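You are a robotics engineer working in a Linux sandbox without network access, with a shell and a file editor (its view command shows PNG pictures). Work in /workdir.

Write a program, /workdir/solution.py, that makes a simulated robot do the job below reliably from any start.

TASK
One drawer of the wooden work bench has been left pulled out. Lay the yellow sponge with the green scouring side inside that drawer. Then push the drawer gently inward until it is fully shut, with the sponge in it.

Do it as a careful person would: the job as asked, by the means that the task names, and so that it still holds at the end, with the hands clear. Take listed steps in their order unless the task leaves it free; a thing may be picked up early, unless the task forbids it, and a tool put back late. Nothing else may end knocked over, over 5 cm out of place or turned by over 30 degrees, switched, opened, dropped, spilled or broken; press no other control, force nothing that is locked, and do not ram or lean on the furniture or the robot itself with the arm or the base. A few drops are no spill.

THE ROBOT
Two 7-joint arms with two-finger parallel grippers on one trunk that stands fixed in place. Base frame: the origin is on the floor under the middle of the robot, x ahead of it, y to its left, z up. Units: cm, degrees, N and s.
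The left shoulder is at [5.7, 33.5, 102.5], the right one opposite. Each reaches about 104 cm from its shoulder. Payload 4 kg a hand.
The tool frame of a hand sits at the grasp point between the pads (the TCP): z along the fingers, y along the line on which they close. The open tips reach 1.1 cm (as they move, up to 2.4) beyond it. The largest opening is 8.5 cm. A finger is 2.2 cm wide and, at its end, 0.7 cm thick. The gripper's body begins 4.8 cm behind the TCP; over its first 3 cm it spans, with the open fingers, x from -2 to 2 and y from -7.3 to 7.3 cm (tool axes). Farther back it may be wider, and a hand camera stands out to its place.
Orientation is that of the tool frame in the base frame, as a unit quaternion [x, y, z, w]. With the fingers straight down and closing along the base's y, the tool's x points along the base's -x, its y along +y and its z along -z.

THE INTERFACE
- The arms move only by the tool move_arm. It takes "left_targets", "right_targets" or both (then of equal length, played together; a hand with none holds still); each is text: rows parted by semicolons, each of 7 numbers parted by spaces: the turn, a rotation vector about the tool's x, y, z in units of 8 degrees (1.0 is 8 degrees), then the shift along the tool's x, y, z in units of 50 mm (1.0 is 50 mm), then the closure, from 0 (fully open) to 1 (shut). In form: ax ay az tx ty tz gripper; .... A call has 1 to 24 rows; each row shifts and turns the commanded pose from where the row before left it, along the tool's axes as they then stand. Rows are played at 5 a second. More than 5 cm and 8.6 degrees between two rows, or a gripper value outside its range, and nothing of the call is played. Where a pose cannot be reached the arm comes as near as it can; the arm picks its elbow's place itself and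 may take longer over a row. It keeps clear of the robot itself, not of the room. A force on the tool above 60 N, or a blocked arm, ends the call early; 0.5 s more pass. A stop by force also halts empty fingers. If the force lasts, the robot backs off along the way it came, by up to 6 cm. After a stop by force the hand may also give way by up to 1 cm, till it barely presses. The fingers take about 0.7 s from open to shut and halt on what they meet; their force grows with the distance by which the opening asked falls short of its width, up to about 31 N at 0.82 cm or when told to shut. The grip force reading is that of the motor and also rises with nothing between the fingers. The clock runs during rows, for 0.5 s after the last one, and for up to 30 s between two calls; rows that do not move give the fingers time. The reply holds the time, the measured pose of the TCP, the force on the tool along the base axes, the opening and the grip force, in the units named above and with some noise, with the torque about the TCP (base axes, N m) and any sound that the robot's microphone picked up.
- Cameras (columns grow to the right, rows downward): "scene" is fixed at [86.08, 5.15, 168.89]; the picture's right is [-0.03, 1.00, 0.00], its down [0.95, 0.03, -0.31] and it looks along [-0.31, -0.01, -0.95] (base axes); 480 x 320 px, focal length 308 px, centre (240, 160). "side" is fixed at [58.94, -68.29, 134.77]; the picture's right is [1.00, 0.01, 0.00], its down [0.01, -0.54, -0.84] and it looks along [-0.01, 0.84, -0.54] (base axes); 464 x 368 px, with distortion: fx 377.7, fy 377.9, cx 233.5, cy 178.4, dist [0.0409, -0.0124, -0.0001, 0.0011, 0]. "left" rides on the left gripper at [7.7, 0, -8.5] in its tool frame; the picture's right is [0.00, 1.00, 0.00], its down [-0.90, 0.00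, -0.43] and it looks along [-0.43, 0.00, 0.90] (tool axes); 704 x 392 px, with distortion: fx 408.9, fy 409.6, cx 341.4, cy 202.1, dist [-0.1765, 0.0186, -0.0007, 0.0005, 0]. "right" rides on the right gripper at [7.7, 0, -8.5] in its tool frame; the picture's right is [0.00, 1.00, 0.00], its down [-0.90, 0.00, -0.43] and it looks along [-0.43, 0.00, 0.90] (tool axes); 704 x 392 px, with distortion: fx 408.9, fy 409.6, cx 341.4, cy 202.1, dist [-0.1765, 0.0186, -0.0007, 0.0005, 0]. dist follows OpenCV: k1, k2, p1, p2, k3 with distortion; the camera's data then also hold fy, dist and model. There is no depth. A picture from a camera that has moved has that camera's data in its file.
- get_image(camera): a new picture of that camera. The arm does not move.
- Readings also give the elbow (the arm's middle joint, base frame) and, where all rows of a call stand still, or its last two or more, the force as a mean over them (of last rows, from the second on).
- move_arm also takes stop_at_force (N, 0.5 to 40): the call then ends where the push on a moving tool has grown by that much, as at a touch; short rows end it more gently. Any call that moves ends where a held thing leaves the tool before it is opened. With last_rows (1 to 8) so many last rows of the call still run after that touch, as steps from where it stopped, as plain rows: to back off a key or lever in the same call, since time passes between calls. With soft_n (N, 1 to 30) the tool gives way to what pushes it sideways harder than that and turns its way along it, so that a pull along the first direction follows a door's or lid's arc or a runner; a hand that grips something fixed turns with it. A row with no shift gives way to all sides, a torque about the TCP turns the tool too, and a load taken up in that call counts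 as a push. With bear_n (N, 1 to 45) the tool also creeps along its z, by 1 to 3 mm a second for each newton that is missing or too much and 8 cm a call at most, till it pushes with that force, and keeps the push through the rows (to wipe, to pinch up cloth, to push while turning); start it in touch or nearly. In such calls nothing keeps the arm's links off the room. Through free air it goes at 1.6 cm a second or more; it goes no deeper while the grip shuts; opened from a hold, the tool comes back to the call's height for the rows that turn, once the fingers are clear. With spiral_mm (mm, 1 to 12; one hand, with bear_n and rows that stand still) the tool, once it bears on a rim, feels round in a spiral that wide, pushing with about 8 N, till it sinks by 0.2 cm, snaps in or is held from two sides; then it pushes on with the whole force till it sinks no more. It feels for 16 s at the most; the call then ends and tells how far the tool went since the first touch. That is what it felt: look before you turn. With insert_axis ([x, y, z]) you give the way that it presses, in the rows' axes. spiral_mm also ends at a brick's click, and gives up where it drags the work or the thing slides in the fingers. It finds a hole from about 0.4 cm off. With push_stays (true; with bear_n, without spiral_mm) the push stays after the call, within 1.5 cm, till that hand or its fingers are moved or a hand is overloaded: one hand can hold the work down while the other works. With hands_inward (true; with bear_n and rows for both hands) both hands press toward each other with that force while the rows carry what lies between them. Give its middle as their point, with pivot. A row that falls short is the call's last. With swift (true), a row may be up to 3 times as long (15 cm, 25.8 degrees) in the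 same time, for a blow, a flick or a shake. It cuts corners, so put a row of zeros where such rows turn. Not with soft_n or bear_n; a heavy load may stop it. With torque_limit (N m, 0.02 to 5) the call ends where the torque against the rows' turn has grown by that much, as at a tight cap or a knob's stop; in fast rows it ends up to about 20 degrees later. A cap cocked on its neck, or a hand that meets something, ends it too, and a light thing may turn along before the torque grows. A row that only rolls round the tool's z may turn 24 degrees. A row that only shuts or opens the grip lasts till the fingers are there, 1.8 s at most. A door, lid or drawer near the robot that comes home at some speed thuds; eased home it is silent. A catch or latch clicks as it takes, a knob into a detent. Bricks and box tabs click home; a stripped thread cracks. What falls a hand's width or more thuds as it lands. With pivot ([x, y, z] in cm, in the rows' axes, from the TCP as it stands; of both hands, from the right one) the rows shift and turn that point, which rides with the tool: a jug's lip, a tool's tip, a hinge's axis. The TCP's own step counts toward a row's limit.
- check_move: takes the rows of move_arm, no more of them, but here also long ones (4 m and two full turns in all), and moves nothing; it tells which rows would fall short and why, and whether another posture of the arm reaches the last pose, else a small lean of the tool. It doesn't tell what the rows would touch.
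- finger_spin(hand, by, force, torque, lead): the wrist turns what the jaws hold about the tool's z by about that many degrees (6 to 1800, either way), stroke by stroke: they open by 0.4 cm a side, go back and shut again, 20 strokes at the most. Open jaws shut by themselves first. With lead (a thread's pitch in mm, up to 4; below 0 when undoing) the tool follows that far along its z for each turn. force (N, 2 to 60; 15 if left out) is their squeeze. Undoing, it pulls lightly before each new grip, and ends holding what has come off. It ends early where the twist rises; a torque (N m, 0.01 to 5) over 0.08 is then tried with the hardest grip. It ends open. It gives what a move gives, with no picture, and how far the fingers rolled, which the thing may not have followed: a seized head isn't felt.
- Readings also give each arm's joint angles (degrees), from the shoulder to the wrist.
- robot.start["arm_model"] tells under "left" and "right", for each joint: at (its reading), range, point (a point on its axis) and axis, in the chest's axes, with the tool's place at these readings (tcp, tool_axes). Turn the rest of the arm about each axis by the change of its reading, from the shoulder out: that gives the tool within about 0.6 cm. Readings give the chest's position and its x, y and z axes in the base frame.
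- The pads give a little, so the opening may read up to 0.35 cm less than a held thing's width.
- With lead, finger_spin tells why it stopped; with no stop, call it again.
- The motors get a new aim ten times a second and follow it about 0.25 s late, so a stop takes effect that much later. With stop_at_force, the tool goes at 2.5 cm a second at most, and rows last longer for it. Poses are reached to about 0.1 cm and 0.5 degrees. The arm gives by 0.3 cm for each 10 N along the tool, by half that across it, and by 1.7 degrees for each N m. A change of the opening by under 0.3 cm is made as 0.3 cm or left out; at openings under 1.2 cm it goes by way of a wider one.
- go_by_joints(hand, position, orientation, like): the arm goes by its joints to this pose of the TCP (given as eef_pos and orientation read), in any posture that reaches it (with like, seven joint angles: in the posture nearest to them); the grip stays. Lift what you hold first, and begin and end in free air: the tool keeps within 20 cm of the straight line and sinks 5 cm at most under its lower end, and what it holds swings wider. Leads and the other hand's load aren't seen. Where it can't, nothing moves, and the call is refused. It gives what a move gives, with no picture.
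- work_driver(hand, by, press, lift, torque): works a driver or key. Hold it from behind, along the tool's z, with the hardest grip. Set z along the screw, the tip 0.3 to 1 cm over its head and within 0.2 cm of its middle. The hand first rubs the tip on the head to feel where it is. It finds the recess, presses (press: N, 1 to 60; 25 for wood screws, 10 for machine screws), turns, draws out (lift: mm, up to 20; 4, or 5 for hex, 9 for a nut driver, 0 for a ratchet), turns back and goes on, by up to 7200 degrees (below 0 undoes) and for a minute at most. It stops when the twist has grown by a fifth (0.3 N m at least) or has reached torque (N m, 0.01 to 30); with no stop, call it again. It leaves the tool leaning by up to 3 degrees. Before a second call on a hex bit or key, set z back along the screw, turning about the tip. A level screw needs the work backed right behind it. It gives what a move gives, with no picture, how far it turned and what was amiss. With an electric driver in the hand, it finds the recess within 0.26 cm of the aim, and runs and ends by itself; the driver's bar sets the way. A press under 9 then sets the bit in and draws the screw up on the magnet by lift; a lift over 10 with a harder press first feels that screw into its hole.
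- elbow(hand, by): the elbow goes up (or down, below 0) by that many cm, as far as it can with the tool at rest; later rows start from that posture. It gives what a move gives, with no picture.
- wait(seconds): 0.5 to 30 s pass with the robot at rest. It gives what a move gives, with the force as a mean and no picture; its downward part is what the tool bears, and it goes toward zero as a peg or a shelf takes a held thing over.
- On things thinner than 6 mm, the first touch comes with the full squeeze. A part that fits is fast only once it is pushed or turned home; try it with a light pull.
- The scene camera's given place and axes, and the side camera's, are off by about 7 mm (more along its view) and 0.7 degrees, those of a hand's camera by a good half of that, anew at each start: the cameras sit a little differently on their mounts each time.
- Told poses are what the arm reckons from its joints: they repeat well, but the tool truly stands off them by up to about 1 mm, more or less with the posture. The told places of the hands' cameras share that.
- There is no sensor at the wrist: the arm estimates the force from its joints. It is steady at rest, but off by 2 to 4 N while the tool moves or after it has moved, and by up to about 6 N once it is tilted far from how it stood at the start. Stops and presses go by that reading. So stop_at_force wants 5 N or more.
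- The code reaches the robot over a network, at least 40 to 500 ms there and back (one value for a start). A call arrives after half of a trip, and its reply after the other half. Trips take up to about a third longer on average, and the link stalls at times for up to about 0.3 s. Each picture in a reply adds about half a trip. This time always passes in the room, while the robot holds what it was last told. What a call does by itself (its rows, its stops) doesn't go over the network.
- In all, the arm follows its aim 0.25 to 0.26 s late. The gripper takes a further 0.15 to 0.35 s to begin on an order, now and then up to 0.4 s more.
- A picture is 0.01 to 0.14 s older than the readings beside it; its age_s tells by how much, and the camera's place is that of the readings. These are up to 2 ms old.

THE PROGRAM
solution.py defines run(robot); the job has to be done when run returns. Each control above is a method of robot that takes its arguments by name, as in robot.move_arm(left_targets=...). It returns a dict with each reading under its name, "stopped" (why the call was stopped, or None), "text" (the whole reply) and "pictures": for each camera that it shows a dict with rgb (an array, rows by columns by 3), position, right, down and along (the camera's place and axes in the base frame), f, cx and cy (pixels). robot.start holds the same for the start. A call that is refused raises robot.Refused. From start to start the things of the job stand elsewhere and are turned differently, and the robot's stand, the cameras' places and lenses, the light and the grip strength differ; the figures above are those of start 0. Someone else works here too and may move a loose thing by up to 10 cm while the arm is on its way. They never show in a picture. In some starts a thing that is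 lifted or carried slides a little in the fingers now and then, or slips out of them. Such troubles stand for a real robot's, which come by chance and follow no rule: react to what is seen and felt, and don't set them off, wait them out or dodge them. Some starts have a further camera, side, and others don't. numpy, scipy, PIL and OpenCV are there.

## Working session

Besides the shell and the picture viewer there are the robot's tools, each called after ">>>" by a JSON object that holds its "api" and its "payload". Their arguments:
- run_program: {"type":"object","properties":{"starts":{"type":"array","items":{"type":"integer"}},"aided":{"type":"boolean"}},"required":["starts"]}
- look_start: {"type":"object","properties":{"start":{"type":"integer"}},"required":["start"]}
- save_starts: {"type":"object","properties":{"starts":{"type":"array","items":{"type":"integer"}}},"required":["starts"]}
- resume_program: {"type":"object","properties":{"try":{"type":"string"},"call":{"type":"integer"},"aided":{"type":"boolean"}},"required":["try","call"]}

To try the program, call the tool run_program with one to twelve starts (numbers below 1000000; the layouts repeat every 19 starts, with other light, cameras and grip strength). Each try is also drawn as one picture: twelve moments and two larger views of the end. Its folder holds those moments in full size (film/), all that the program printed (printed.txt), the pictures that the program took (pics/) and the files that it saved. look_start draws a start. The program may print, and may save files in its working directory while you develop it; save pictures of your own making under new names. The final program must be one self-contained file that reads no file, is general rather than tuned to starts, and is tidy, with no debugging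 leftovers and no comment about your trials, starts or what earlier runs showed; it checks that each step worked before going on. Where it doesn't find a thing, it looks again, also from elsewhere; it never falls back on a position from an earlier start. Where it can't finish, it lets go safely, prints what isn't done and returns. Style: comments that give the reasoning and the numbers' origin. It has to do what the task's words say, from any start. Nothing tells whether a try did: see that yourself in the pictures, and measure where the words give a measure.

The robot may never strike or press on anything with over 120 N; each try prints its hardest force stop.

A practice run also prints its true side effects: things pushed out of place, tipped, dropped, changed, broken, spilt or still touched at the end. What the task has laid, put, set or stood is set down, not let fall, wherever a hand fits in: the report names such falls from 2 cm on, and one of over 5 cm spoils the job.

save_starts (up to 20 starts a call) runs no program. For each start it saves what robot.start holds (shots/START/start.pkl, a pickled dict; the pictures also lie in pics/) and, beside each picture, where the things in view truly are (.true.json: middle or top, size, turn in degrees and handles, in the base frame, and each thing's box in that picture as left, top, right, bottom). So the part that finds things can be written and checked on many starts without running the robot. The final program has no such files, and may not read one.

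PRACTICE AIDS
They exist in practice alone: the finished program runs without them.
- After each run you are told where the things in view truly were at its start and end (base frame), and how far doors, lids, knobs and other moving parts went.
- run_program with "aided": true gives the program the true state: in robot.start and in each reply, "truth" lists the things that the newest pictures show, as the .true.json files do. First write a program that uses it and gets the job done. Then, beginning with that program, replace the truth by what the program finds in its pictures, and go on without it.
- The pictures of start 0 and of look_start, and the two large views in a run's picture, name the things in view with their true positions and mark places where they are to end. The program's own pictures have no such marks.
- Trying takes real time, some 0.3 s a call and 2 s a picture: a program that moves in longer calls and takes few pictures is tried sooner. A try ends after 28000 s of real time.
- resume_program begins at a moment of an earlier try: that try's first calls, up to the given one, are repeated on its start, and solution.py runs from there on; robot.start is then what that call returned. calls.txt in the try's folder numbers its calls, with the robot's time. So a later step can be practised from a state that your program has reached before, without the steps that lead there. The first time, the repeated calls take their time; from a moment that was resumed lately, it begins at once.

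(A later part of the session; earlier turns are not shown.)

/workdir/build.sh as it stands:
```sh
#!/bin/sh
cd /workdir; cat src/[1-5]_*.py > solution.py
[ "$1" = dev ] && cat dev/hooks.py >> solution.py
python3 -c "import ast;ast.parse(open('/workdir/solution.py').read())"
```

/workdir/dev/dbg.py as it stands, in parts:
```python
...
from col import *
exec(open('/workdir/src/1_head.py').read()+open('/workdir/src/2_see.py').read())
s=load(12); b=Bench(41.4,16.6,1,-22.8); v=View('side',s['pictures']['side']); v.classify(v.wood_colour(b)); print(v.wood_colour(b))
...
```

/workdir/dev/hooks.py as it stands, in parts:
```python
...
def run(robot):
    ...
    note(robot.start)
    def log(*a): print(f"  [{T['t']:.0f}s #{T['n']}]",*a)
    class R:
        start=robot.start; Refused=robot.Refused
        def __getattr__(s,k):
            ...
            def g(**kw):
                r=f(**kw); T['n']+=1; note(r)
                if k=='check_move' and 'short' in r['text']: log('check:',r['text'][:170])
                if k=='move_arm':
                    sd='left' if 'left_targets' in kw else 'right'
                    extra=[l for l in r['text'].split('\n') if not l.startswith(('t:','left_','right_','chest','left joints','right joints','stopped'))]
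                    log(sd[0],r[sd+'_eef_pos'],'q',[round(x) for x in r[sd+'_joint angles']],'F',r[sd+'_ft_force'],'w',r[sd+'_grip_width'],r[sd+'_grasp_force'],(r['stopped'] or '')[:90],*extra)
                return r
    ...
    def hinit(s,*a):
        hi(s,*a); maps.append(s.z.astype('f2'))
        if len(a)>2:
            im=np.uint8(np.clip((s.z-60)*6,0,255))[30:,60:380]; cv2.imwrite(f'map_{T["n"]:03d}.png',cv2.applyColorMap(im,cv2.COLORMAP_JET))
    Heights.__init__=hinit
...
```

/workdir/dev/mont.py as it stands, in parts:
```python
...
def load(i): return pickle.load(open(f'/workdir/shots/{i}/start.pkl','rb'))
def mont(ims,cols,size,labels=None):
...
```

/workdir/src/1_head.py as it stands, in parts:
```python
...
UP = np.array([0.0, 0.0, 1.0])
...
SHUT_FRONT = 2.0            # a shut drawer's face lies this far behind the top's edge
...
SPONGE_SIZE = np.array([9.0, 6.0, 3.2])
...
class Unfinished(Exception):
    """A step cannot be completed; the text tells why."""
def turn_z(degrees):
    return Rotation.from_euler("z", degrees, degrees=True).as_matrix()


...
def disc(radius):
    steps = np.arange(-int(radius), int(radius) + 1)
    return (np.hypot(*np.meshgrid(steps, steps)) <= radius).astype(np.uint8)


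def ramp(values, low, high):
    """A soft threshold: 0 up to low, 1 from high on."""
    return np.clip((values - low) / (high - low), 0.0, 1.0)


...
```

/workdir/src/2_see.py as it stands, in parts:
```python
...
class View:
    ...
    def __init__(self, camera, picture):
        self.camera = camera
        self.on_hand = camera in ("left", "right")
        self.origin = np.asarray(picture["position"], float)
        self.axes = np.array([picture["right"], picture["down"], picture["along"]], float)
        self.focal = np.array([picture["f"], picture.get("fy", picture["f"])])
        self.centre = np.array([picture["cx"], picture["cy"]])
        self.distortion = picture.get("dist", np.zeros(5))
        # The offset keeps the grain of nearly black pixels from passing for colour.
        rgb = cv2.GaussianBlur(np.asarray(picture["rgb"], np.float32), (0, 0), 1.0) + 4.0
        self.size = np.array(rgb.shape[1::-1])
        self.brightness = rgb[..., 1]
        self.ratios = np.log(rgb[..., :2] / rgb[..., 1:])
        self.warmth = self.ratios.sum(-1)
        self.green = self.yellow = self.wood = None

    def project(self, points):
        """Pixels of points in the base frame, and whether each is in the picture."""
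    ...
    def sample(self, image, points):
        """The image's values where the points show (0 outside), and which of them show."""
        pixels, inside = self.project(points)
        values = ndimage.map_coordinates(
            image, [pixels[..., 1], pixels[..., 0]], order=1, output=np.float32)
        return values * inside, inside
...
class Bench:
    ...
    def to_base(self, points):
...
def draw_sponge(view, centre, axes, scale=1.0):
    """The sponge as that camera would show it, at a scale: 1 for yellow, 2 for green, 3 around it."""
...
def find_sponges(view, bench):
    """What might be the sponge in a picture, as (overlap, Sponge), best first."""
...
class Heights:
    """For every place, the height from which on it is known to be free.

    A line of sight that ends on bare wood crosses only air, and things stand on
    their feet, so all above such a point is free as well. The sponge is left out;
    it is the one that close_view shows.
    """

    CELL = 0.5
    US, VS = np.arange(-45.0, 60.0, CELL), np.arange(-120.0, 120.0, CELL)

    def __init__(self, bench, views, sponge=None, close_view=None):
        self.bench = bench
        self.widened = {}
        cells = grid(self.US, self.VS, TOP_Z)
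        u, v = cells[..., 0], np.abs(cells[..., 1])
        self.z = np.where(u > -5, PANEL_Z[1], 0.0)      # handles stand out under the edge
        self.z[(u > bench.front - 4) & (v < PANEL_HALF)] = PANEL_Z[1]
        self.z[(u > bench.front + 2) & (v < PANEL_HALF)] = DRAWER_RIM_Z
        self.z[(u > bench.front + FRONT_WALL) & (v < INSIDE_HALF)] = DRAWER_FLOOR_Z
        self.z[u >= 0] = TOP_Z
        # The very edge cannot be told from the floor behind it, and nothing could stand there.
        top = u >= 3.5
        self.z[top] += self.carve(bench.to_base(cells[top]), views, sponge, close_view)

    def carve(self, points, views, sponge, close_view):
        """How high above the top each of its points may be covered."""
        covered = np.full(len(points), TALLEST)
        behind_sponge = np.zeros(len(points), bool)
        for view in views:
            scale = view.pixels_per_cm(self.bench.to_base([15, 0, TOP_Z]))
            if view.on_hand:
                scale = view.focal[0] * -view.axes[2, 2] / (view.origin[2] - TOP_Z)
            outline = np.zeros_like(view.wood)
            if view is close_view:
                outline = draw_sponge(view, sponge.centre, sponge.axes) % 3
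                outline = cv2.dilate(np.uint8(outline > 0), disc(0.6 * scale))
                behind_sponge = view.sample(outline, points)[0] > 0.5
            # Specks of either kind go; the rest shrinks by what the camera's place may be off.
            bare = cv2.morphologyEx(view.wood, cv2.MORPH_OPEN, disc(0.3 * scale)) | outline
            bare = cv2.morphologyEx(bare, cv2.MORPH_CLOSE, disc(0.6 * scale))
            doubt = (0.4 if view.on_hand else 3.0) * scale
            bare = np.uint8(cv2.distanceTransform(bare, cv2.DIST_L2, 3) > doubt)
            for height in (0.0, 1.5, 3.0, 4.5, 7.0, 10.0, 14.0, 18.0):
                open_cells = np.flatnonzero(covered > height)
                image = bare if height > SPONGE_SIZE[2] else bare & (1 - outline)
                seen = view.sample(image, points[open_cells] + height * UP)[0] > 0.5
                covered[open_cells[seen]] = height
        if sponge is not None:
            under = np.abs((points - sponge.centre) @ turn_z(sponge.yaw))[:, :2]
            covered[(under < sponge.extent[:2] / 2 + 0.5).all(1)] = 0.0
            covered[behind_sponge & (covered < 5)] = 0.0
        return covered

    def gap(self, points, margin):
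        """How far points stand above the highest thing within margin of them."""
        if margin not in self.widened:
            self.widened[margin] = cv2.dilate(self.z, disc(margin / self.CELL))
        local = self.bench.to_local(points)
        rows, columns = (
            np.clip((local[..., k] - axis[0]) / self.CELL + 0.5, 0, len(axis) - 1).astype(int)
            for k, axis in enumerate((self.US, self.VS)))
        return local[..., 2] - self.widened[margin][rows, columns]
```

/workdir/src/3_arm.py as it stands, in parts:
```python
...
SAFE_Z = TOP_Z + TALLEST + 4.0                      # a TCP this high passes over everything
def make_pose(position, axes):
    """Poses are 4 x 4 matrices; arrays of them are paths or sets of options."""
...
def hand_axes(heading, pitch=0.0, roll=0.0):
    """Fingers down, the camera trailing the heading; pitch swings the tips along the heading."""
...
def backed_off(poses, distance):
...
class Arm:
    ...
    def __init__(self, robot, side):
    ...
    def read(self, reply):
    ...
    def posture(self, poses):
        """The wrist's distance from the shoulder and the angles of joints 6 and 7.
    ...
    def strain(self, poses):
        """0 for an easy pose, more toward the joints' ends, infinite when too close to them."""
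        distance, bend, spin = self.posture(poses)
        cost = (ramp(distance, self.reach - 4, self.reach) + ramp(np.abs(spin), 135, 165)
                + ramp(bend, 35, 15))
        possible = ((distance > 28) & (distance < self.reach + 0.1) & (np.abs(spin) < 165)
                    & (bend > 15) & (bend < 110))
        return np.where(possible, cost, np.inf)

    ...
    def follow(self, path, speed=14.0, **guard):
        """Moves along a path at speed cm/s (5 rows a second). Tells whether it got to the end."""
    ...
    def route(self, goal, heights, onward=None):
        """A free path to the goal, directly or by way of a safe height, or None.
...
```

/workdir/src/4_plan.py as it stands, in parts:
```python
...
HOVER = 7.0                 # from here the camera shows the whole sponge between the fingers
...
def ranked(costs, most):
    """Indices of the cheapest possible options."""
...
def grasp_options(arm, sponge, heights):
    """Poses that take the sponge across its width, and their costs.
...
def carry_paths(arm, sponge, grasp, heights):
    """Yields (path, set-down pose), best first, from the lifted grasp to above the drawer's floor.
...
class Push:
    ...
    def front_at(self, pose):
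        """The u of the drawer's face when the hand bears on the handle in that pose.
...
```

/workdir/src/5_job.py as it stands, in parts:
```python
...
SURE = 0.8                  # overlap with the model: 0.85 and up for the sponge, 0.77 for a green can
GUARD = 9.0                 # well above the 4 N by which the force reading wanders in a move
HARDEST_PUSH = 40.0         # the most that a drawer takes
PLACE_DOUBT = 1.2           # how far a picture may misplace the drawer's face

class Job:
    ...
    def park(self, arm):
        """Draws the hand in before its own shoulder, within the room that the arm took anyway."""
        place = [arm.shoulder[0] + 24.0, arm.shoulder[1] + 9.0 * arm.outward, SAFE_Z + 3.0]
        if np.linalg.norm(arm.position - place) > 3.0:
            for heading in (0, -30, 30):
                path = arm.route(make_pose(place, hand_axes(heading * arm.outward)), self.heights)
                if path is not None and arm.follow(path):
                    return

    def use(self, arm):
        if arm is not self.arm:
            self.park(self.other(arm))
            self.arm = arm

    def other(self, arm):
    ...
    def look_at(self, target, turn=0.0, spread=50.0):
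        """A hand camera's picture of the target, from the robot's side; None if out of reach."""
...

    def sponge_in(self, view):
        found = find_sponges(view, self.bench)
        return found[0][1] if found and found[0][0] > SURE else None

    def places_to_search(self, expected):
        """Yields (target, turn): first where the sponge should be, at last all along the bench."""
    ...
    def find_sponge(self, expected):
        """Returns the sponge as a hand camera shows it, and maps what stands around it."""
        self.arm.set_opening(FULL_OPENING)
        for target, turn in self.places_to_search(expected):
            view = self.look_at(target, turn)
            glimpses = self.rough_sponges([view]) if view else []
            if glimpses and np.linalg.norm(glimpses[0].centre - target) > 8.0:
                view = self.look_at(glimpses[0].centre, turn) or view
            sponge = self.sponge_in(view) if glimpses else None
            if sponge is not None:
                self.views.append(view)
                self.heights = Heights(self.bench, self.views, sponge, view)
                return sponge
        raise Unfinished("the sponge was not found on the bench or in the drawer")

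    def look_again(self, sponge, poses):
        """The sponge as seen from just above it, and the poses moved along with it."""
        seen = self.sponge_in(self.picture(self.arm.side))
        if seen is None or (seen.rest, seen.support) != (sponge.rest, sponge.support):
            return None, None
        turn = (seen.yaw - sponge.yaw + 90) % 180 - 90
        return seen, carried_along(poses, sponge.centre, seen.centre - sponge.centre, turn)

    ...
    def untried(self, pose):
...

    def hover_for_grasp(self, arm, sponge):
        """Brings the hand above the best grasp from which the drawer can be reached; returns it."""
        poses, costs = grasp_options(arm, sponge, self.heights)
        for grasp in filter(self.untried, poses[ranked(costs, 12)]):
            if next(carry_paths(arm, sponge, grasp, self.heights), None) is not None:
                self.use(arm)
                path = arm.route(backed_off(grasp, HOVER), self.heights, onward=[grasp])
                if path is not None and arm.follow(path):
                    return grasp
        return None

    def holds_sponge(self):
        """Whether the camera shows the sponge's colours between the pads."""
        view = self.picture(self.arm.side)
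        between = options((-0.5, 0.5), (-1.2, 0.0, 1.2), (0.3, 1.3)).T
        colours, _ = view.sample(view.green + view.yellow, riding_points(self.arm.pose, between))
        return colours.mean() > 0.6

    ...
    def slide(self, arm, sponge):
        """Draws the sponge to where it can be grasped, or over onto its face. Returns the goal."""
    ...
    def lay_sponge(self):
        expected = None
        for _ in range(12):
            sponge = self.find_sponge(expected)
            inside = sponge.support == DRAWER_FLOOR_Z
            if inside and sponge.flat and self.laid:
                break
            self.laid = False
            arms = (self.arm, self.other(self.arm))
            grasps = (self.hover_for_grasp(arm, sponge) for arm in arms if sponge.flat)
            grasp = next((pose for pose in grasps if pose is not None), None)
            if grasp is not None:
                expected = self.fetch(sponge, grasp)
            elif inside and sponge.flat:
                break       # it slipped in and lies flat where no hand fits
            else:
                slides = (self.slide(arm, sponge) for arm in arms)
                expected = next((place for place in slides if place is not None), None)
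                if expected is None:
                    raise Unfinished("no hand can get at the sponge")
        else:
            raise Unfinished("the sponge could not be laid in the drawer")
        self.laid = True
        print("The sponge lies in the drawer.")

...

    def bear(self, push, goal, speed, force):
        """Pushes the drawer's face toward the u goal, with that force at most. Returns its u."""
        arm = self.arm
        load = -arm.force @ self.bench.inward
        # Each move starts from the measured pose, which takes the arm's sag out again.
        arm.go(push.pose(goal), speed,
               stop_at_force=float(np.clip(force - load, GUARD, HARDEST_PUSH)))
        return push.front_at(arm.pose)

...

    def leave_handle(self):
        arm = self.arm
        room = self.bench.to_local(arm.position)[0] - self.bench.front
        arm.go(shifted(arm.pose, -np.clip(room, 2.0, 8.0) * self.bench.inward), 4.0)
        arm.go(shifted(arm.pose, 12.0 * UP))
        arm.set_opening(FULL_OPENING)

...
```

View /workdir/dev/a.png

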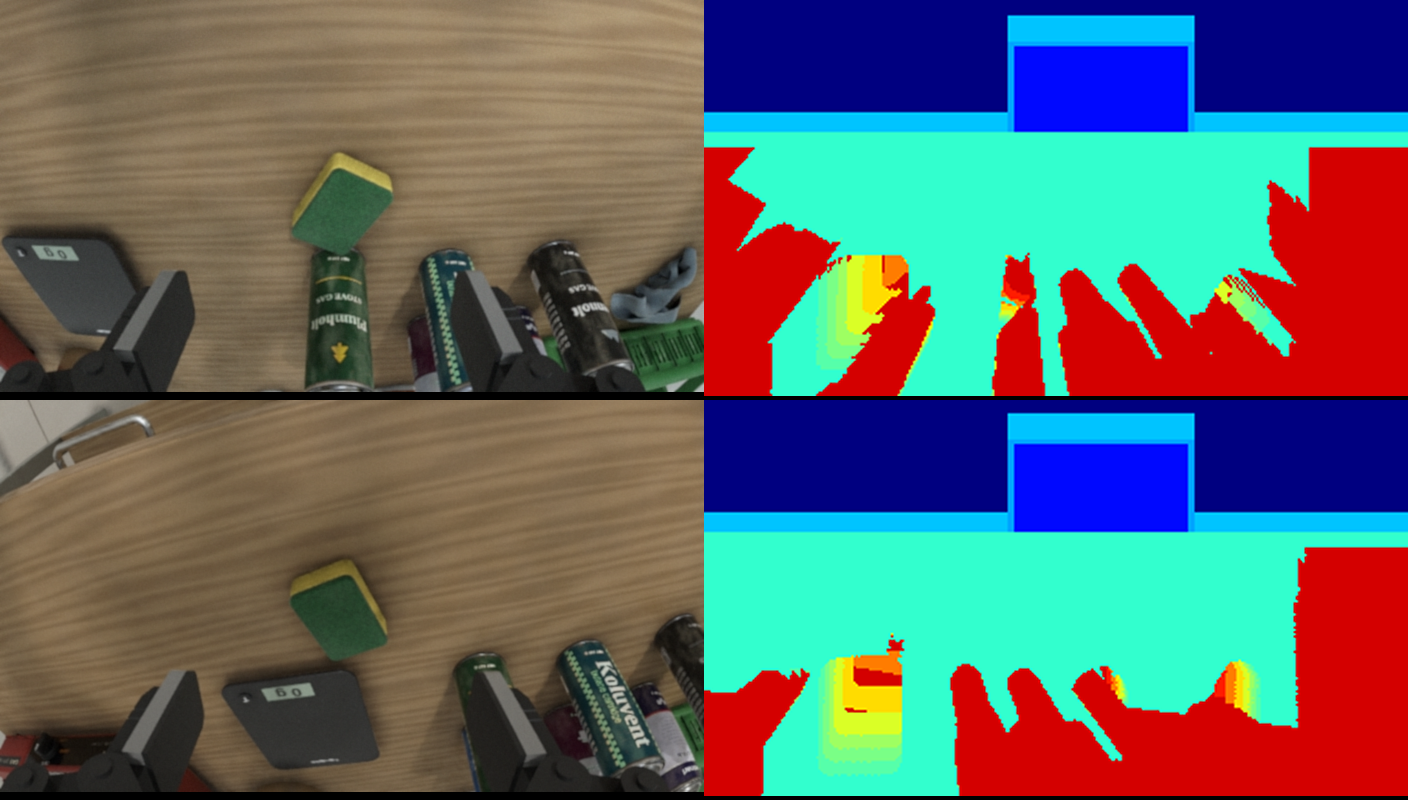

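```bash
cd /workdir && python3 - <<'EOF'
p='src/2_see.py'; s=open(p).read()
s=s.replace('''        self.green = self.yellow = self.wood = None
''','''        self.green = self.yellow = self.wood = None
        self.sponge = None      # as this picture shows it, once it has been found there
''')
s=s.replace('''    A line of sight that ends on bare wood crosses only air, and things stand on
    their feet, so all above such a point is free as well. The sponge is left out;
    it is the one that close_view shows.
''','''    A line of sight that ends on bare wood or on the sponge crosses only air, and things
    stand on their feet, so all above such a point is free as well. The sponge is left out.
''')
s=s.replace("def __init__(self, bench, views, sponge=None, close_view=None):","def __init__(self, bench, views):")
s=s.replace("self.carve(bench.to_base(cells[top]), views, sponge, close_view)","self.carve(bench.to_base(cells[top]), views)")
s=s.replace("def carve(self, points, views, sponge, close_view):","def carve(self, points, views):")
old=s[s.index("            outline = np.zeros_like(view.wood)\n"):s.index("    def gap(self")]
new='''            outline, sponge = np.zeros_like(view.wood), view.sponge
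            if sponge is not None:
                outline = draw_sponge(view, sponge.centre, sponge.axes) % 3
                outline = cv2.dilate(np.uint8(outline > 0), disc(0.6 * scale))
                behind_sponge |= view.sample(outline, points)[0] > 0.5
                under = np.abs((points - sponge.centre) @ turn_z(sponge.yaw))[:, :2]
                covered[(under < sponge.extent[:2] / 2 + 0.5).all(1)] = 0.0
            # Specks of either kind go; the rest shrinks by what the camera's place may be off.
            bare = cv2.morphologyEx(view.wood, cv2.MORPH_OPEN, disc(0.3 * scale)) | outline
            bare = cv2.morphologyEx(bare, cv2.MORPH_CLOSE, disc(0.6 * scale))
            doubt = (0.4 if view.on_hand else 3.0) * scale
            bare = np.uint8(cv2.distanceTransform(bare, cv2.DIST_L2, 3) > doubt)
            for height in (0.0, 1.5, 3.0, 4.5, 7.0, 10.0, 14.0, 18.0):
                open_cells = np.flatnonzero(covered > height)
                image = bare if height > SPONGE_SIZE[2] else bare & (1 - outline)
                seen = view.sample(image, points[open_cells] + height * UP)[0] > 0.5
                covered[open_cells[seen]] = height
        covered[behind_sponge & (covered < 5)] = 0.0    # nothing that low stands so close to it
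        return covered

'''
s=s.replace(old,new)
open(p,'w').write(s)

p='src/3_arm.py'; s=open(p).read()
s=s.replace('''                + ramp(bend, 35, 15))
''','''                + ramp(bend, 35, 15) + 2 * ramp(bend, 85, 105))
''').replace("& (bend > 15) & (bend < 110))","& (bend > 15) & (bend < 105))")
open(p,'w').write(s)

p='src/5_job.py'; s=open(p).read()
old=s[s.index("        place = [arm.shoulder[0] + 24.0"):s.index("    def use(self")]
new='''        place = [arm.shoulder[0] + 24.0, arm.shoulder[1] + 9.0 * arm.outward, SAFE_Z + 3.0]
        if np.linalg.norm(arm.position - place) > 3.0:
            poses = make_pose(place, hand_axes(np.arange(0, 360, 20)))
            costs = arm.strain(poses) + np.abs(arm.posture(poses)[2] - arm.joint7) / 45
            for pose in poses[ranked(costs, 4)]:
                path = arm.route(pose, self.heights)
                if path is not None and arm.follow(path):
                    return

'''
s=s.replace(old,new)
s=s.replace('''    def sponge_in(self, view):
        found = find_sponges(view, self.bench)
        return found[0][1] if found and found[0][0] > SURE else None
''','''    def sponge_in(self, view):
        found = find_sponges(view, self.bench)
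        view.sponge = found[0][1] if found and found[0][0] > SURE else None
        return view.sponge
''')
s=s.replace("self.heights = Heights(self.bench, self.views, sponge, view)","self.heights = Heights(self.bench, self.views)")
s=s.replace('''    def look_again(self''','''    def survey(self, sponge):
        """Looks from both sides, which shows what the sponge hid and how low flat things are."""
        for turn in (60.0, -60.0):
            view = self.look_at(sponge.centre, turn, spread=20.0)
            if view is not None:
                self.sponge_in(view)
                self.views.append(view)
        self.heights = Heights(self.bench, self.views)

    def look_again(self''')
old=s[s.index("    def hover_for_grasp"):s.index("    def holds_sponge")]
new='''    def hover_for_grasp(self, sponge):
        """Brings a hand above the best grasp from which the drawer can be reached; returns it."""
        for arm in (self.arm, self.other(self.arm)) if sponge.flat else ():
            poses, costs = grasp_options(arm, sponge, self.heights)
            for grasp in filter(self.untried, poses[ranked(costs, 12)]):
                if next(carry_paths(arm, sponge, grasp, self.heights), None) is not None:
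                    self.use(arm)
                    path = arm.route(backed_off(grasp, HOVER), self.heights, onward=[grasp])
                    if path is not None and arm.follow(path):
                        return grasp
        return None

'''
s=s.replace(old,new)
old=s[s.index("            arms = (self.arm, self.other(self.arm))\n"):s.index("            if grasp is not None:\n                expected = self.fetch")]
new='''            grasp = self.hover_for_grasp(sponge)
            if grasp is None and not inside:
                self.survey(sponge)
                grasp = self.hover_for_grasp(sponge)
'''
s=s.replace(old,new)
s=s.replace("slides = (self.slide(arm, sponge) for arm in arms)","slides = (self.slide(arm, sponge) for arm in (self.arm, self.other(self.arm)))")
open(p,'w').write(s)

p='dev/hooks.py'; s=open(p).read()
s=s.replace("        if len(a)>2:\n","        if any(v.sponge for v in a[1]):\n            pickle.dump((a[0].numbers,s.z,[(v.sponge.centre,v.sponge.yaw,v.sponge.support,v.sponge.rest) for v in a[1] if v.sponge]),open(f'map_{T[\"n\"]:03d}.pkl','wb'))\n")
open(p,'w').write(s)
EOF
./build.sh dev; grep -n "views" src/5_job.py
```

```text
16:        self.views = [View(name, picture) for name, picture in robot.start["pictures"].items()]
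75:        for view in self.views:
77:        self.heights = Heights(bench, self.views)
83:            guesses = guess_benches([view for view in self.views if view.camera != "side"])
84:            self.set_bench(max((fit_bench(guess, self.views) for guess in guesses[:4]),
89:                self.views.append(view)
90:                bench, _ = fit_bench(self.bench, self.views)
98:            self.views += [self.picture(camera) for camera in self.fixed_cameras]
103:        rough = self.rough_sponges(self.views)
109:    def rough_sponges(self, views):
111:        found = sorted((entry for view in views for entry in find_sponges(view, self.bench)),
147:                self.views.append(view)
148:                self.heights = Heights(self.bench, self.views)
158:                self.views.append(view)
159:        self.heights = Heights(self.bench, self.views)
```

>>> {"api": "run_program", "payload": {"starts": [14,15], "aided": true}}

```text
start 14: the program ran to its end; ended at 134 s after 69 calls; force stops 0; side effects: none; picture: runs/010_start14/film.png
truly, at the start (base frame, cm): sponge middle [82.3, -7.3, 79.6]; inside of the left bench drawer top [53.0, 11.0, 65.7], turned 0.0 degrees; left bench drawer middle [54.4, 11.0, 67.2], slid to 25.0 (shut 0.0, open 32.0)
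truly, at the end (base frame, cm): sponge middle [74.2, 10.7, 67.3]; left bench drawer middle [79.4, 11.0, 67.2], slid to -0.0 (shut 0.0, open 32.0)
truly, parts that move: left bench drawer slides from 0 (shut) to 320 (open) mm: 250 at the start, -0 to 250 on the way, -0 at the end; kitchen scale tare button slides from 0 (shut) to 2 (open) mm: -0 at the start, -0 to -0 on the way, -0 at the end

  [89s #50] check: left hand would fall short: row 6, 7, 8, 9, 10, 11, 12, 13, 14, 15, 16, 21 (row 6: joint 6, 7 at its end (1 is at the shoulder); short by 0.1 cm and 6.0 degrees; another 
  [89s #51] check: left hand would fall short: row 7, 8, 9, 10, 11, 12, 13, 14, 15, 16, 17, 18 (row 7: joint 6, 7 at its end (1 is at the shoulder); short by 0.3 cm and 5.0 degrees; another
  [89s #52] check: left hand would fall short: row 6, 7, 8, 9, 10, 11, 12, 13, 14, 15, 16, 21 (row 6: joint 6, 7 at its end (1 is at the shoulder); short by 0.1 cm and 6.0 degrees; another 
  [95s #54] l [28.42, 10.13, 81.97] q [34, 25, -20, 131, 32, 25, 99] F [0.8, -0.5, 0.6] w 8.48 0.1 
  [98s #55] l [28.42, 10.14, 82.0] q [34, 25, -21, 131, 32, 25, 99] F [0.8, -0.5, 0.5] w 0.0 20.7 
  [103s #56] l [28.62, 10.08, 70.55] q [57, 44, 10, 135, 46, -3, 83] F [1.0, 0.4, 0.1] w 0.0 21.3 
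  [104s #57] l [28.6, 10.07, 69.98] q [58, 45, 11, 135, 46, -4, 83] F [1.4, 1.0, 0.5] w 0.0 21.3 
  [108s #58] l [35.61, 10.11, 69.78] q [60, 48, 20, 131, 47, -8, 86] F [-15.6, 1.0, 0.1] w 0.0 17.0 
  [108s #58] bear [-17.5, 2.5, 40.0] -> -18.41
  [111s #59] l [43.51, 10.12, 69.41] q [68, 56, 36, 128, 37, -19, 92] F [-14.0, 0.0, -0.6] w 0.0 17.1 
  [111s #59] bear [-10.4, 2.5, 40.0] -> -10.39
  [115s #60] l [51.4, 10.15, 69.13] q [65, 62, 40, 120, 36, -20, 93] F [-14.9, -0.6, 0.6] w 0.0 16.9 
  [115s #60] bear [-2.4, 2.5, 40.0] -> -2.51
  [116s #61] l [53.28, 10.14, 69.14] q [62, 61, 38, 117, 39, -18, 93] F [-15.5, 0.4, -0.1] w 0.0 16.8 
  [116s #61] bear [-0.5, 2.5, 40.0] -> -0.63
  [122s #62] l [56.09, 10.19, 69.03] q [57, 61, 35, 113, 42, -15, 93] F [-0.4, -1.4, 0.0] w 0.0 21.3 stopped in row 22 (left hand): the force on the tool changed by as much as was asked; the  heard: thud
  [122s #62] bear [6.0, 0.8, 24.5] -> 2.12
  [125s #63] l [56.52, 10.13, 68.28] q [56, 61, 34, 111, 44, -14, 92] F [-0.8, -0.2, 0.5] w 0.0 17.2 stopped in row 15 (left hand): the force on the tool changed by as much as was asked; the 
  [125s #63] bear [6.0, 0.8, 27.5] -> 2.12
  [128s #64] l [48.47, 10.11, 68.31] q [69, 63, 41, 124, 34, -22, 93] F [1.1, 0.1, 0.0] w 0.0 21.3 
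  [130s #65] l [48.46, 10.12, 80.28] q [63, 39, 32, 124, 46, -1, 94] F [0.9, 0.0, 0.7] w 0.0 21.0 
  [132s #66] l [48.46, 10.11, 80.25] q [63, 39, 32, 124, 46, -1, 94] F [0.8, 0.0, 0.7] w 8.48 0.1 
  [134s #68] l [43.46, 10.03, 103.06] q [20, 20, -16, 86, 6, 75, 143] F [1.3, 0.6, -1.4] w 8.53 0.1 
  [134s #69] handle 2.7000000000000095
The drawer is shut.

start 15: the program ran to its end; ended at 148 s after 58 calls; force stops 0; side effects: none; picture: runs/010_start15/film.png
truly, at the start (base frame, cm): sponge middle [88.4, -28.2, 79.6]; inside of the left bench drawer top [63.0, 16.0, 65.7], turned 0.0 degrees; left bench drawer middle [64.4, 16.0, 67.2], slid to 25.0 (shut 0.0, open 32.0)
truly, at the end (base frame, cm): sponge middle [86.4, 16.1, 67.3]; left bench drawer middle [89.4, 16.0, 67.2], slid to -0.0 (shut 0.0, open 32.0)
truly, parts that move: left bench drawer slides from 0 (shut) to 320 (open) mm: 250 at the start, -0 to 250 on the way, -0 at the end; kitchen scale tare button slides from 0 (shut) to 2 (open) mm: -0 at the start, -0 to -0 on the way, -0 at the end; right bench drawer slides from 0 (shut) to 320 (open) mm: 0 at the start, 0 to 0 on the way, 0 at the end
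5.61] q [53, 53, 10, 65, 13, 39, -43] F [0.0, 1.6, 0.0] w 8.48 0.2 
  [97s #39] r [46.24, 12.83, 99.51] q [37, 40, -31, 65, 30, 73, 88] F [-0.1, 0.9, -1.3] w 8.48 0.0 
  [100s #40] r [42.51, 12.06, 102.99] q [35, 39, -41, 62, 31, 82, 122] F [0.3, 0.1, 0.3] w 8.51 0.1 
  [100s #41] sponges right [(0.92, [62.2, 15.7, 67.3], 14, 'green up'), (0.92, [62.2, 15.7, 67.3], 13, 'green up')] 0.4s [61.4, 16.1, 67.3]
  [100s #41] sponges right [(0.92, [62.2, 15.7, 67.3], 14, 'green up'), (0.92, [62.2, 15.7, 67.3], 13, 'green up')] 0.4s [61.4, 16.1, 67.3]
The sponge lies in the drawer.
  [104s #43] r [38.73, 16.08, 81.15] q [60, 49, -18, 90, 60, 50, 66] F [0.4, 0.1, 0.9] w 8.48 0.0 
  [107s #44] r [38.68, 16.12, 81.23] q [60, 49, -18, 90, 60, 50, 66] F [-0.5, 0.5, 0.4] w 0.0 27.0 
  [112s #45] r [38.66, 16.18, 69.63] q [64, 61, -12, 90, 68, 41, 53] F [-0.1, 0.9, 1.1] w 0.0 27.0 
  [114s #46] r [38.66, 16.21, 69.2] q [64, 61, -11, 89, 69, 41, 53] F [0.6, 1.6, 0.9] w 0.0 27.1 
  [118s #47] r [45.84, 16.32, 68.89] q [56, 64, -12, 83, 68, 40, 63] F [-8.9, 0.6, 1.0] w 0.0 27.8 
  [118s #47] bear [-18.1, 2.5, 40.0] -> -19.13
  [122s #48] r [53.4, 16.31, 68.9] q [50, 67, -14, 73, 65, 41, 75] F [-9.2, 3.8, -1.5] w 0.0 28.3 
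  [122s #48] bear [-11.1, 2.5, 40.0] -> -11.57
  [126s #49] r [60.96, 16.13, 68.95] q [44, 72, -17, 61, 62, 43, 87] F [-9.0, 4.9, -2.9] w 0.0 27.8 
  [126s #49] bear [-3.6, 2.5, 40.0] -> -3.97
  [128s #50] r [64.11, 16.02, 69.01] q [42, 74, -19, 54, 60, 46, 95] F [-8.8, 5.2, -0.4] w 0.0 28.0 
  [128s #50] bear [-0.5, 2.5, 40.0] -> -0.79
  [132s #51] r [66.12, 16.01, 69.01] q [41, 76, -20, 49, 58, 48, 100] F [-1.7, 1.1, 0.7] w 0.0 26.0 stopped in row 17 (right hand): the force on the tool changed by as much as was asked; the heard: thud
  [132s #51] bear [6.0, 0.8, 17.8] -> 1.22
  [136s #52] r [66.53, 16.3, 68.28] q [41, 78, -21, 46, 57, 48, 102] F [-0.9, 0.2, 0.4] w 0.0 26.9 stopped in row 14 (right hand): the force on the tool changed by as much as was asked; the
  [136s #52] bear [6.0, 0.8, 20.8] -> 1.21
  [139s #53] r [58.53, 16.36, 68.3] q [46, 71, -16, 64, 61, 43, 86] F [0.3, -0.1, 0.5] w 0.0 26.9 
  [141s #54] r [58.48, 16.37, 80.28] q [44, 60, -21, 64, 55, 52, 95] F [1.2, -0.2, 2.1] w 0.0 26.5 
  [144s #55] r [58.47, 16.37, 80.27] q [44, 60, -21, 64, 55, 52, 95] F [1.2, -0.2, 2.0] w 8.51 0.1 
  [147s #57] r [41.31, 16.19, 102.98] q [46, 40, -33, 60, 36, 81, 104] F [1.1, 1.2, 0.1] w 8.51 0.1 
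  [147s #58] handle 1.9000000000000083
The drawer is shut.
```

```bash
cd /workdir && grep -H "heard" runs/*/printed.txt | cut -c1-260; echo; sed -n '1,/lies in the drawer/p' runs/010_start14/printed.txt | uniq | cut -c1-170 | grep -v "#0\]"; tail -12 runs/010_start14/calls.txt; python3 - <<'EOF'
import cv2,glob,numpy as np,sys
sys.path.insert(0,'dev')
from mont import mont
ims=[]
for s in (14,15):
    d=f'runs/010_start{s}'
    ps=sorted(glob.glob(d+'/pics/*_right.png'))
    ims+=[cv2.imread(ps[3]),cv2.imread(ps[4]),cv2.imread(sorted(glob.glob(d+'/map_*.png'))[1])]
cv2.imwrite('dev/a.png',mont(ims,3,(600,340)))
EOF
```

```text
runs/010_start14/printed.txt:  [122s #62] l [56.09, 10.19, 69.03] q [57, 61, 35, 113, 42, -15, 93] F [-0.4, -1.4, 0.0] w 0.0 21.3 stopped in row 22 (left hand): the force on the tool changed by as much as was asked; the  heard: thud
runs/010_start15/printed.txt:  [132s #51] r [66.12, 16.01, 69.01] q [41, 76, -20, 49, 58, 48, 100] F [-1.7, 1.1, 0.7] w 0.0 26.0 stopped in row 17 (right hand): the force on the tool changed by as much as was asked; the heard: thud

  [6s #2] l [29.61, 42.45, 105.96] q [-70, -9, -40, 110, -6, 77, 171] F [1.3, -0.2, -0.5] w 8.53 0.1 
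  [9s #4] r [36.71, 9.73, 102.96] q [34, 36, -40, 67, 22, 85, 110] F [0.0, -1.2, -0.5] w 8.53 0.2 
  [9s #5] bench 5 [ 36.8   9.9  -0.1 -22.5] 0.51
  [9s #5] bench 1 [ 36.5  10.1   0.1 -22.6] 0.57
The drawer stands 24.6 cm out.
  [9s #7] sponges scene [(0.9, [80.8, -6.4, 79.6], 151, 'green up'), (0.9, [80.7, -6.4, 79.6], 151, 'green up')] 0.3s [82.3, -7.3, 79.6]
  [9s #7] sponges side [(0.93, [82.2, -8.0, 79.6], 150, 'green up'), (0.77, [114.7, 59.3, 82.5], 32, 'on its end')] 0.8s [82.3, -7.3, 79.6]
  [14s #9] r [65.86, -8.2, 102.97] q [11, 42, -35, 56, 32, 75, 140] F [0.0, -1.8, -1.4] w 8.53 0.1 
  [14s #10] sponges right [(0.9, [82.5, -8.2, 79.6], 150, 'green up'), (0.69, [113.2, 53.8, 82.5], 46, 'on its end')] 1.0s [82.3, -7.3, 79.6]
  [23s #12] r [68.33, -17.22, 102.97] q [5, 36, -11, 61, 0, 66, 25] F [1.2, -1.2, 0.5] w 8.53 0.0 
  [29s #13] r [70.85, -26.46, 102.95] q [2, 40, 13, 56, -30, 76, -90] F [1.5, -1.1, 1.6] w 8.53 0.1 
  [30s #14] r [71.2, -27.61, 102.95] q [1, 41, 16, 55, -34, 78, -105] F [2.1, -0.4, -0.3] w 8.53 0.0 
  [30s #15] sponges right [(0.94, [83.2, -7.6, 79.6], 150, 'green up'), (0.67, [109.3, 9.2, 81.0], 143, 'on its edge')] 1.0s [82.3, -7.3, 79.6]
  [35s #17] r [29.95, -42.48, 106.13] q [2, -8, 20, 110, 3, 77, -83] F [1.4, -1.0, -0.2] w 8.53 0.0 
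  [40s #19] l [52.37, 25.31, 104.38] q [-25, 22, -39, 86, 4, 68, -14] F [-0.9, 0.9, -0.6] w 8.53 0.2 
  [45s #20] l [71.27, 10.96, 102.99] q [7, 43, -10, 51, -11, 70, -130] F [0.4, 0.7, -0.2] w 8.53 0.0 
  [45s #21] sponges left [(0.9, [82.3, -8.0, 79.6], 150, 'green up'), (0.69, [106.6, -20.7, 82.5], 135, 'on its end')] 1.0s [82.3, -7.3, 79.6]
  [52s #23] l [76.71, -3.92, 87.83] q [15, 57, -26, 60, 31, 34, -26] F [0.2, 1.6, 1.3] w 8.53 0.0 
  [53s #24] l [77.1, -5.17, 86.62] q [17, 59, -25, 60, 35, 32, -19] F [0.9, 0.9, 1.7] w 8.53 0.0 
  [53s #24] grasp left [80.8 -7.2 80.8] [ 150.    0. -145.] [ 68.  36. -19.]
  [53s #25] sponges left [(0.88, [82.0, -6.8, 79.6], 150, 'green up'), (0.73, [92.1, -7.2, 82.5], 13, 'on its end')] 0.3s [82.3, -7.3, 79.6]
  [58s #27] l [80.32, -5.79, 80.8] q [17, 68, -27, 51, 37, 32, -16] F [0.3, -0.8, 2.4] w 8.53 0.1 
  [60s #29] l [80.36, -5.8, 81.02] q [17, 68, -27, 51, 37, 32, -16] F [0.0, -0.3, 5.2] w 4.81 6.2 
  [62s #30] l [80.26, -5.78, 83.62] q [17, 66, -28, 50, 36, 35, -15] F [-0.2, 0.0, 1.0] w 4.76 4.4 
  [62s #31] holds True [82.7, -7.2, 81.9]
  [67s #32] l [52.92, 4.83, 83.9] q [69, 54, 38, 82, 6, 56, -101] F [2.6, -1.0, -0.2] w 4.76 5.0 
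  [69s #33] l [49.31, 8.11, 83.85] q [64, 60, 41, 70, -6, 80, -120] F [2.0, 0.7, -0.8] w 4.76 5.2 
  [69s #34] holds True [49.3, 10.9, 82.1]
  [72s #35] l [49.26, 8.13, 71.53] q [62, 71, 38, 70, -10, 69, -124] F [1.9, 0.1, 0.0] w 4.76 5.4 
  [72s #36] holds True [49.2, 10.9, 69.7]
  [74s #37] l [49.26, 8.02, 68.6] q [62, 74, 37, 69, -11, 67, -125] F [2.0, 1.4, 3.5] w 4.81 6.6 
  [74s #38] holds True [49.2, 10.9, 67.3]
  [76s #39] l [49.26, 8.02, 68.57] q [62, 74, 37, 69, -11, 67, -125] F [2.1, 0.4, -0.3] w 8.48 0.1 
  [79s #40] l [49.3, 8.1, 85.88] q [64, 58, 41, 69, -5, 81, -120] F [2.0, 0.4, -2.5] w 8.53 0.0 
  [84s #42] l [42.65, 8.16, 94.81] q [43, 31, 0, 86, 12, 75, 4] F [2.3, 0.0, -1.4] w 8.48 0.0 
  [89s #43] l [36.54, 8.08, 103.03] q [15, 16, -32, 94, 8, 73, 132] F [0.2, 0.7, -0.3] w 8.48 0.1 
  [89s #44] sponges left [(0.9, [49.9, 10.6, 67.3], 89, 'green up'), (0.9, [49.9, 10.4, 67.3], 89, 'green up')] 1.5s [49.2, 10.7, 67.3]
The sponge lies in the drawer.
58 107.5 s move_arm
59 111.4 s move_arm
60 115.2 s move_arm
61 116.5 s move_arm
62 121.5 s move_arm
63 125.2 s move_arm
64 127.9 s move_arm
65 129.7 s move_arm
66 131.8 s move_arm
67 131.9 s check_move
68 134.3 s move_arm
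69 134.4 s get_imageTraceback (most recent call last):
  File "<stdin>", line 8, in <module>
IndexError: list index out of range
```

View /workdir/dev/a.png

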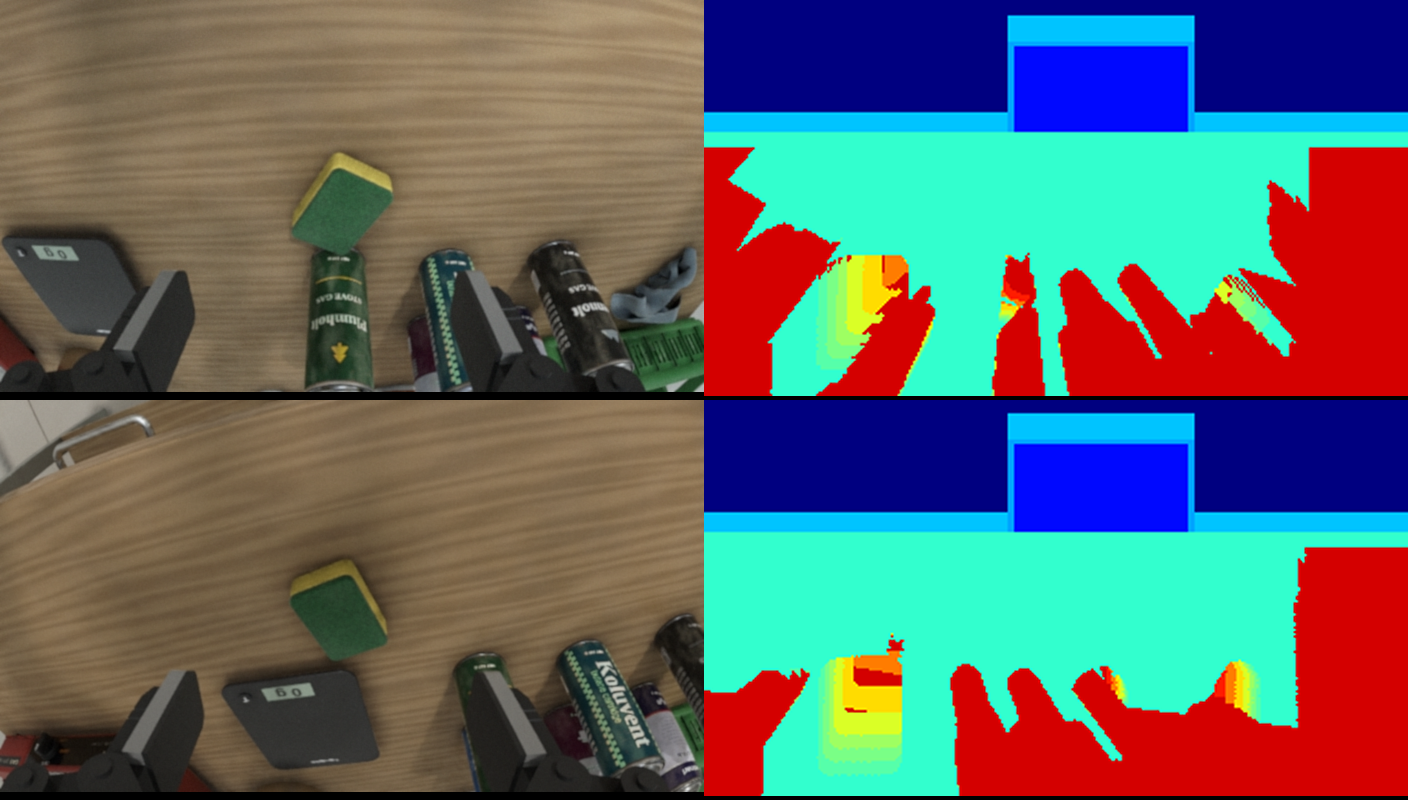

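```bash
cd /workdir && cat > dev/x_thud.py <<'EOF'
import numpy as np
from scipy.spatial.transform import Rotation
SIDE='left'; STEP=0.16; N=24; KW=dict(stop_at_force=9.0); MODE='one'
def run(robot):
    r=robot.start
    R=Rotation.from_quat(r[SIDE+'_orientation'])
    def go(dx,n,**kw):
        t=R.inv().apply([dx,0,0])/5
        r=robot.move_arm(**{SIDE+'_targets':'; '.join(f'0 0 0 {t[0]:.5f} {t[1]:.5f} {t[2]:.5f} 1' for _ in range(n))},**kw)
        print(round(r['t'],1),dx,n,r[SIDE+'_eef_pos'],r[SIDE+'_ft_force'],(r['stopped'] or '')[:20],[l for l in r['text'].split('\n') if 'heard' in l])
        return r
    print(r[SIDE+'_eef_pos'],r[SIDE+'_ft_force'])
    for rep in range(1):
        for k in range(12):
            r=go(0.16,2)
EOF
cp dev/x_thud.py solution.py
```

```text
(no output)
```

>>> {"api": "resume_program", "payload": {"try": "runs/010_start14", "call": 61, "aided": true}}

```text
start 14: the program ran to its end; ended at 128 s after 12 calls; force stops 0; side effects: drawer left is still touched; picture: runs/011_start14/film.png
truly, at the start (base frame, cm): sponge middle [82.3, -7.3, 79.6]; inside of the left bench drawer top [53.0, 11.0, 65.7], turned 0.0 degrees; left bench drawer middle [54.4, 11.0, 67.2], slid to 25.0 (shut 0.0, open 32.0)
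truly, at the end (base frame, cm): sponge middle [74.2, 10.7, 67.3]; left bench drawer middle [79.4, 11.0, 67.2], slid to -0.0 (shut 0.0, open 32.0); gas can with the hills middle [92.7, 19.2, 87.5], turned -104.0 degrees; gas can with the chequered stripes middle [93.7, 5.5, 87.5], turned -95.0 degrees; gas can with the fir tree middle [92.7, -7.6, 87.5], turned -92.0 degrees
truly, parts that move: left bench drawer slides from 0 (shut) to 320 (open) mm: 250 at the start, -0 to 250 on the way, -0 at the end
[53.27, 10.13, 69.12] [-15.5, 0.4, -0.1]
117.5 0.16 2 [53.59, 10.15, 69.12] [-15.3, 0.5, 0.6]  []
118.5 0.16 2 [53.87, 10.15, 69.12] [-15.1, 0.6, 0.3]  []
119.5 0.16 2 [54.26, 10.15, 69.12] [-14.9, -0.2, 0.5]  []
120.4 0.16 2 [54.55, 10.17, 69.13] [-14.7, -0.7, 0.2]  []
121.4 0.16 2 [54.85, 10.15, 69.12] [-15.0, -0.7, 0.2]  []
122.3 0.16 2 [55.25, 10.15, 69.13] [-14.8, -1.2, 0.5]  []
123.3 0.16 2 [55.52, 10.16, 69.12] [-15.9, -0.8, 0.4]  []
124.3 0.16 2 [55.79, 10.15, 69.13] [-15.7, -1.2, 0.0]  []
125.2 0.16 2 [56.05, 10.14, 69.11] [-17.4, -0.9, 0.7]  ['heard: thud']
126.3 0.16 2 [56.09, 10.16, 69.07] [-21.4, 0.3, 0.6]  []
127.3 0.16 2 [56.14, 10.17, 68.95] [-25.7, 0.1, 0.8]  []
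128.2 0.16 2 [56.24, 10.15, 68.82] [-29.7, -0.3, 0.6]  []
```

```bash
cd /workdir && sed -i 's/for k in range(12):/for k in range(5):/; s/r=go(0.16,2)/r=go(*[(0.2,8),(0.05,12),(0.05,12),(0.05,6),(0.05,6)][k])/' dev/x_thud.py && cp dev/x_thud.py solution.py
```

```text
(no output)
```

>>> {"api": "resume_program", "payload": {"try": "runs/010_start14", "call": 61, "aided": true}}

```text
start 14: the program ran to its end; ended at 128 s after 5 calls; force stops 0; side effects: drawer left is still touched; picture: runs/012_start14/film.png
truly, at the start (base frame, cm): sponge middle [82.3, -7.3, 79.6]; inside of the left bench drawer top [53.0, 11.0, 65.7], turned 0.0 degrees; left bench drawer middle [54.4, 11.0, 67.2], slid to 25.0 (shut 0.0, open 32.0)
truly, at the end (base frame, cm): left bench drawer middle [79.4, 11.0, 67.2], slid to -0.0 (shut 0.0, open 32.0); gas can with the hills middle [92.7, 19.2, 87.5], turned -104.0 degrees; gas can with the chequered stripes middle [93.7, 5.5, 87.5], turned -95.0 degrees; gas can with the fir tree middle [92.7, -7.6, 87.5], turned -92.0 degrees
truly, parts that move: left bench drawer slides from 0 (shut) to 320 (open) mm: 250 at the start, -0 to 250 on the way, -0 at the end
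[53.27, 10.13, 69.12] [-15.5, 0.4, -0.1]
118.7 0.2 8 [54.81, 10.15, 69.12] [-14.5, 0.5, -0.1]  []
121.7 0.05 12 [55.34, 10.15, 69.12] [-15.8, -0.1, 0.0]  []
124.6 0.05 12 [55.92, 10.15, 69.12] [-15.7, 0.5, -0.5]  []
126.4 0.05 6 [56.02, 10.17, 69.13] [-19.1, -0.1, -0.1]  []
128.2 0.05 6 [56.03, 10.17, 69.13] [-22.2, 0.7, 0.0]  []
```

```bash
cd /workdir && python3 - <<'EOF'
p='src/5_job.py'; s=open(p).read()
old=s[s.index('    def bear(self'):s.index('    def leave_handle')]
new='''    def load(self):
        return -self.arm.force @ self.bench.inward

    def bear(self, push, goal, speed):
        """Pushes the drawer's face toward the u goal and returns the u that it got to."""
        # Each move starts from the measured pose, which takes the arm's sag out again.
        self.arm.go(push.pose(goal), speed,
                    stop_at_force=float(np.clip(HARDEST_PUSH - self.load(), GUARD, HARDEST_PUSH)))
        return push.front_at(self.arm.pose)

    def push_home(self, push):
        """Runs the drawer in at 2.5 cm/s, then eases it up to its stop too slowly to thud."""
        front = push.front_at(self.arm.pose)
        while front < SHUT_FRONT - 4.0:
            last, front = front, self.bear(push, min(front + 8.0, SHUT_FRONT - 2.5), 2.5)
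            if front < last + 0.5:
                raise Unfinished(f"the drawer sticks {SHUT_FRONT - front:.0f} cm before its end")
        drag = max(self.load(), 0.0)
        for _ in range(20):
            # The arm gives 1 cm for 10 to 14 N, so at the stop each step adds about 6 N.
            last, front = front, self.bear(push, front + 0.5, 0.25)
            at_stop = front < last + 0.15 and self.load() > drag + 8.0
            if at_stop and abs(front - SHUT_FRONT) < PLACE_DOUBT:
                return
            if front > SHUT_FRONT + PLACE_DOUBT or self.load() > HARDEST_PUSH:
                break
        raise Unfinished("the drawer's stop was not felt where a shut drawer has it")

'''
s=s.replace(old,new)
s=s.replace("PLACE_DOUBT = 1.2           # how far a picture may misplace the drawer's face","PLACE_DOUBT = 1.8           # twice as far as the hand camera's error misplaces the drawer")
old=s[s.index("    def hover_for_grasp"):s.index("    def holds_sponge")]
new='''    def hover_for_grasp(self, sponge):
        """Brings a hand above the best grasp from which the drawer can be reached; returns it."""
        found = []
        for arm in self.arms if sponge.flat else ():
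            poses, costs = grasp_options(arm, sponge, self.heights)
            found += [(costs[k] + (arm is not self.arm), arm, poses[k]) for k in ranked(costs, 12)]
        for _, arm, grasp in sorted(found, key=lambda entry: entry[0]):
            if self.untried(grasp) and next(carry_paths(arm, sponge, grasp, self.heights), None):
                self.use(arm)
                path = arm.route(backed_off(grasp, HOVER), self.heights, onward=[grasp])
                if path is not None and arm.follow(path):
                    return grasp
        return None

'''
s=s.replace(old,new)
open(p,'w').write(s)
EOF
./build.sh dev
cat > dev/brief.sh <<'EOF'
#!/bin/sh
# one-screen digest of a run folder
for d in "$@"; do echo "== $d  checks: $(grep -c 'check:' $d/printed.txt)"; grep -v '^  \[' $d/printed.txt | tr '\n' '|'; echo; grep -E "grasp|heard|holds False|handle" $d/printed.txt | sed 's/ q \[.*heard/ heard/' | cut -c1-140; grep bear $d/printed.txt | tail -1; done
EOF
chmod +x dev/brief.sh
python3 - <<'EOF'
p='/workdir/dev/hooks.py'; s=open(p).read()
# keep the tail of the printout short: the detailed log goes to a file
s=s.replace("""    def log(*a): print(f"  [{T['t']:.0f}s #{T['n']}]",*a)
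""","""    LOG=open('log.txt','w',buffering=1)
    def log(*a): print(f"  [{T['t']:.0f}s #{T['n']}]",*a,file=LOG)
    import builtins
    def pr(*a,**k):
        builtins.print(*a,**k)
        if 'file' not in k: builtins.print(*a,file=LOG)
    globals()['print']=pr
""")
s=s.replace("                    log(sd[0],","                    if any('heard' in l for l in extra): print(f\"  HEARD at {T['t']:.0f}s\",*extra)\n                    log(sd[0],")
open(p,'w').write(s)
EOF
sed -i 's/printed.txt/log.txt/g' dev/brief.sh; ./build.sh dev
```

```text
(no output)
```

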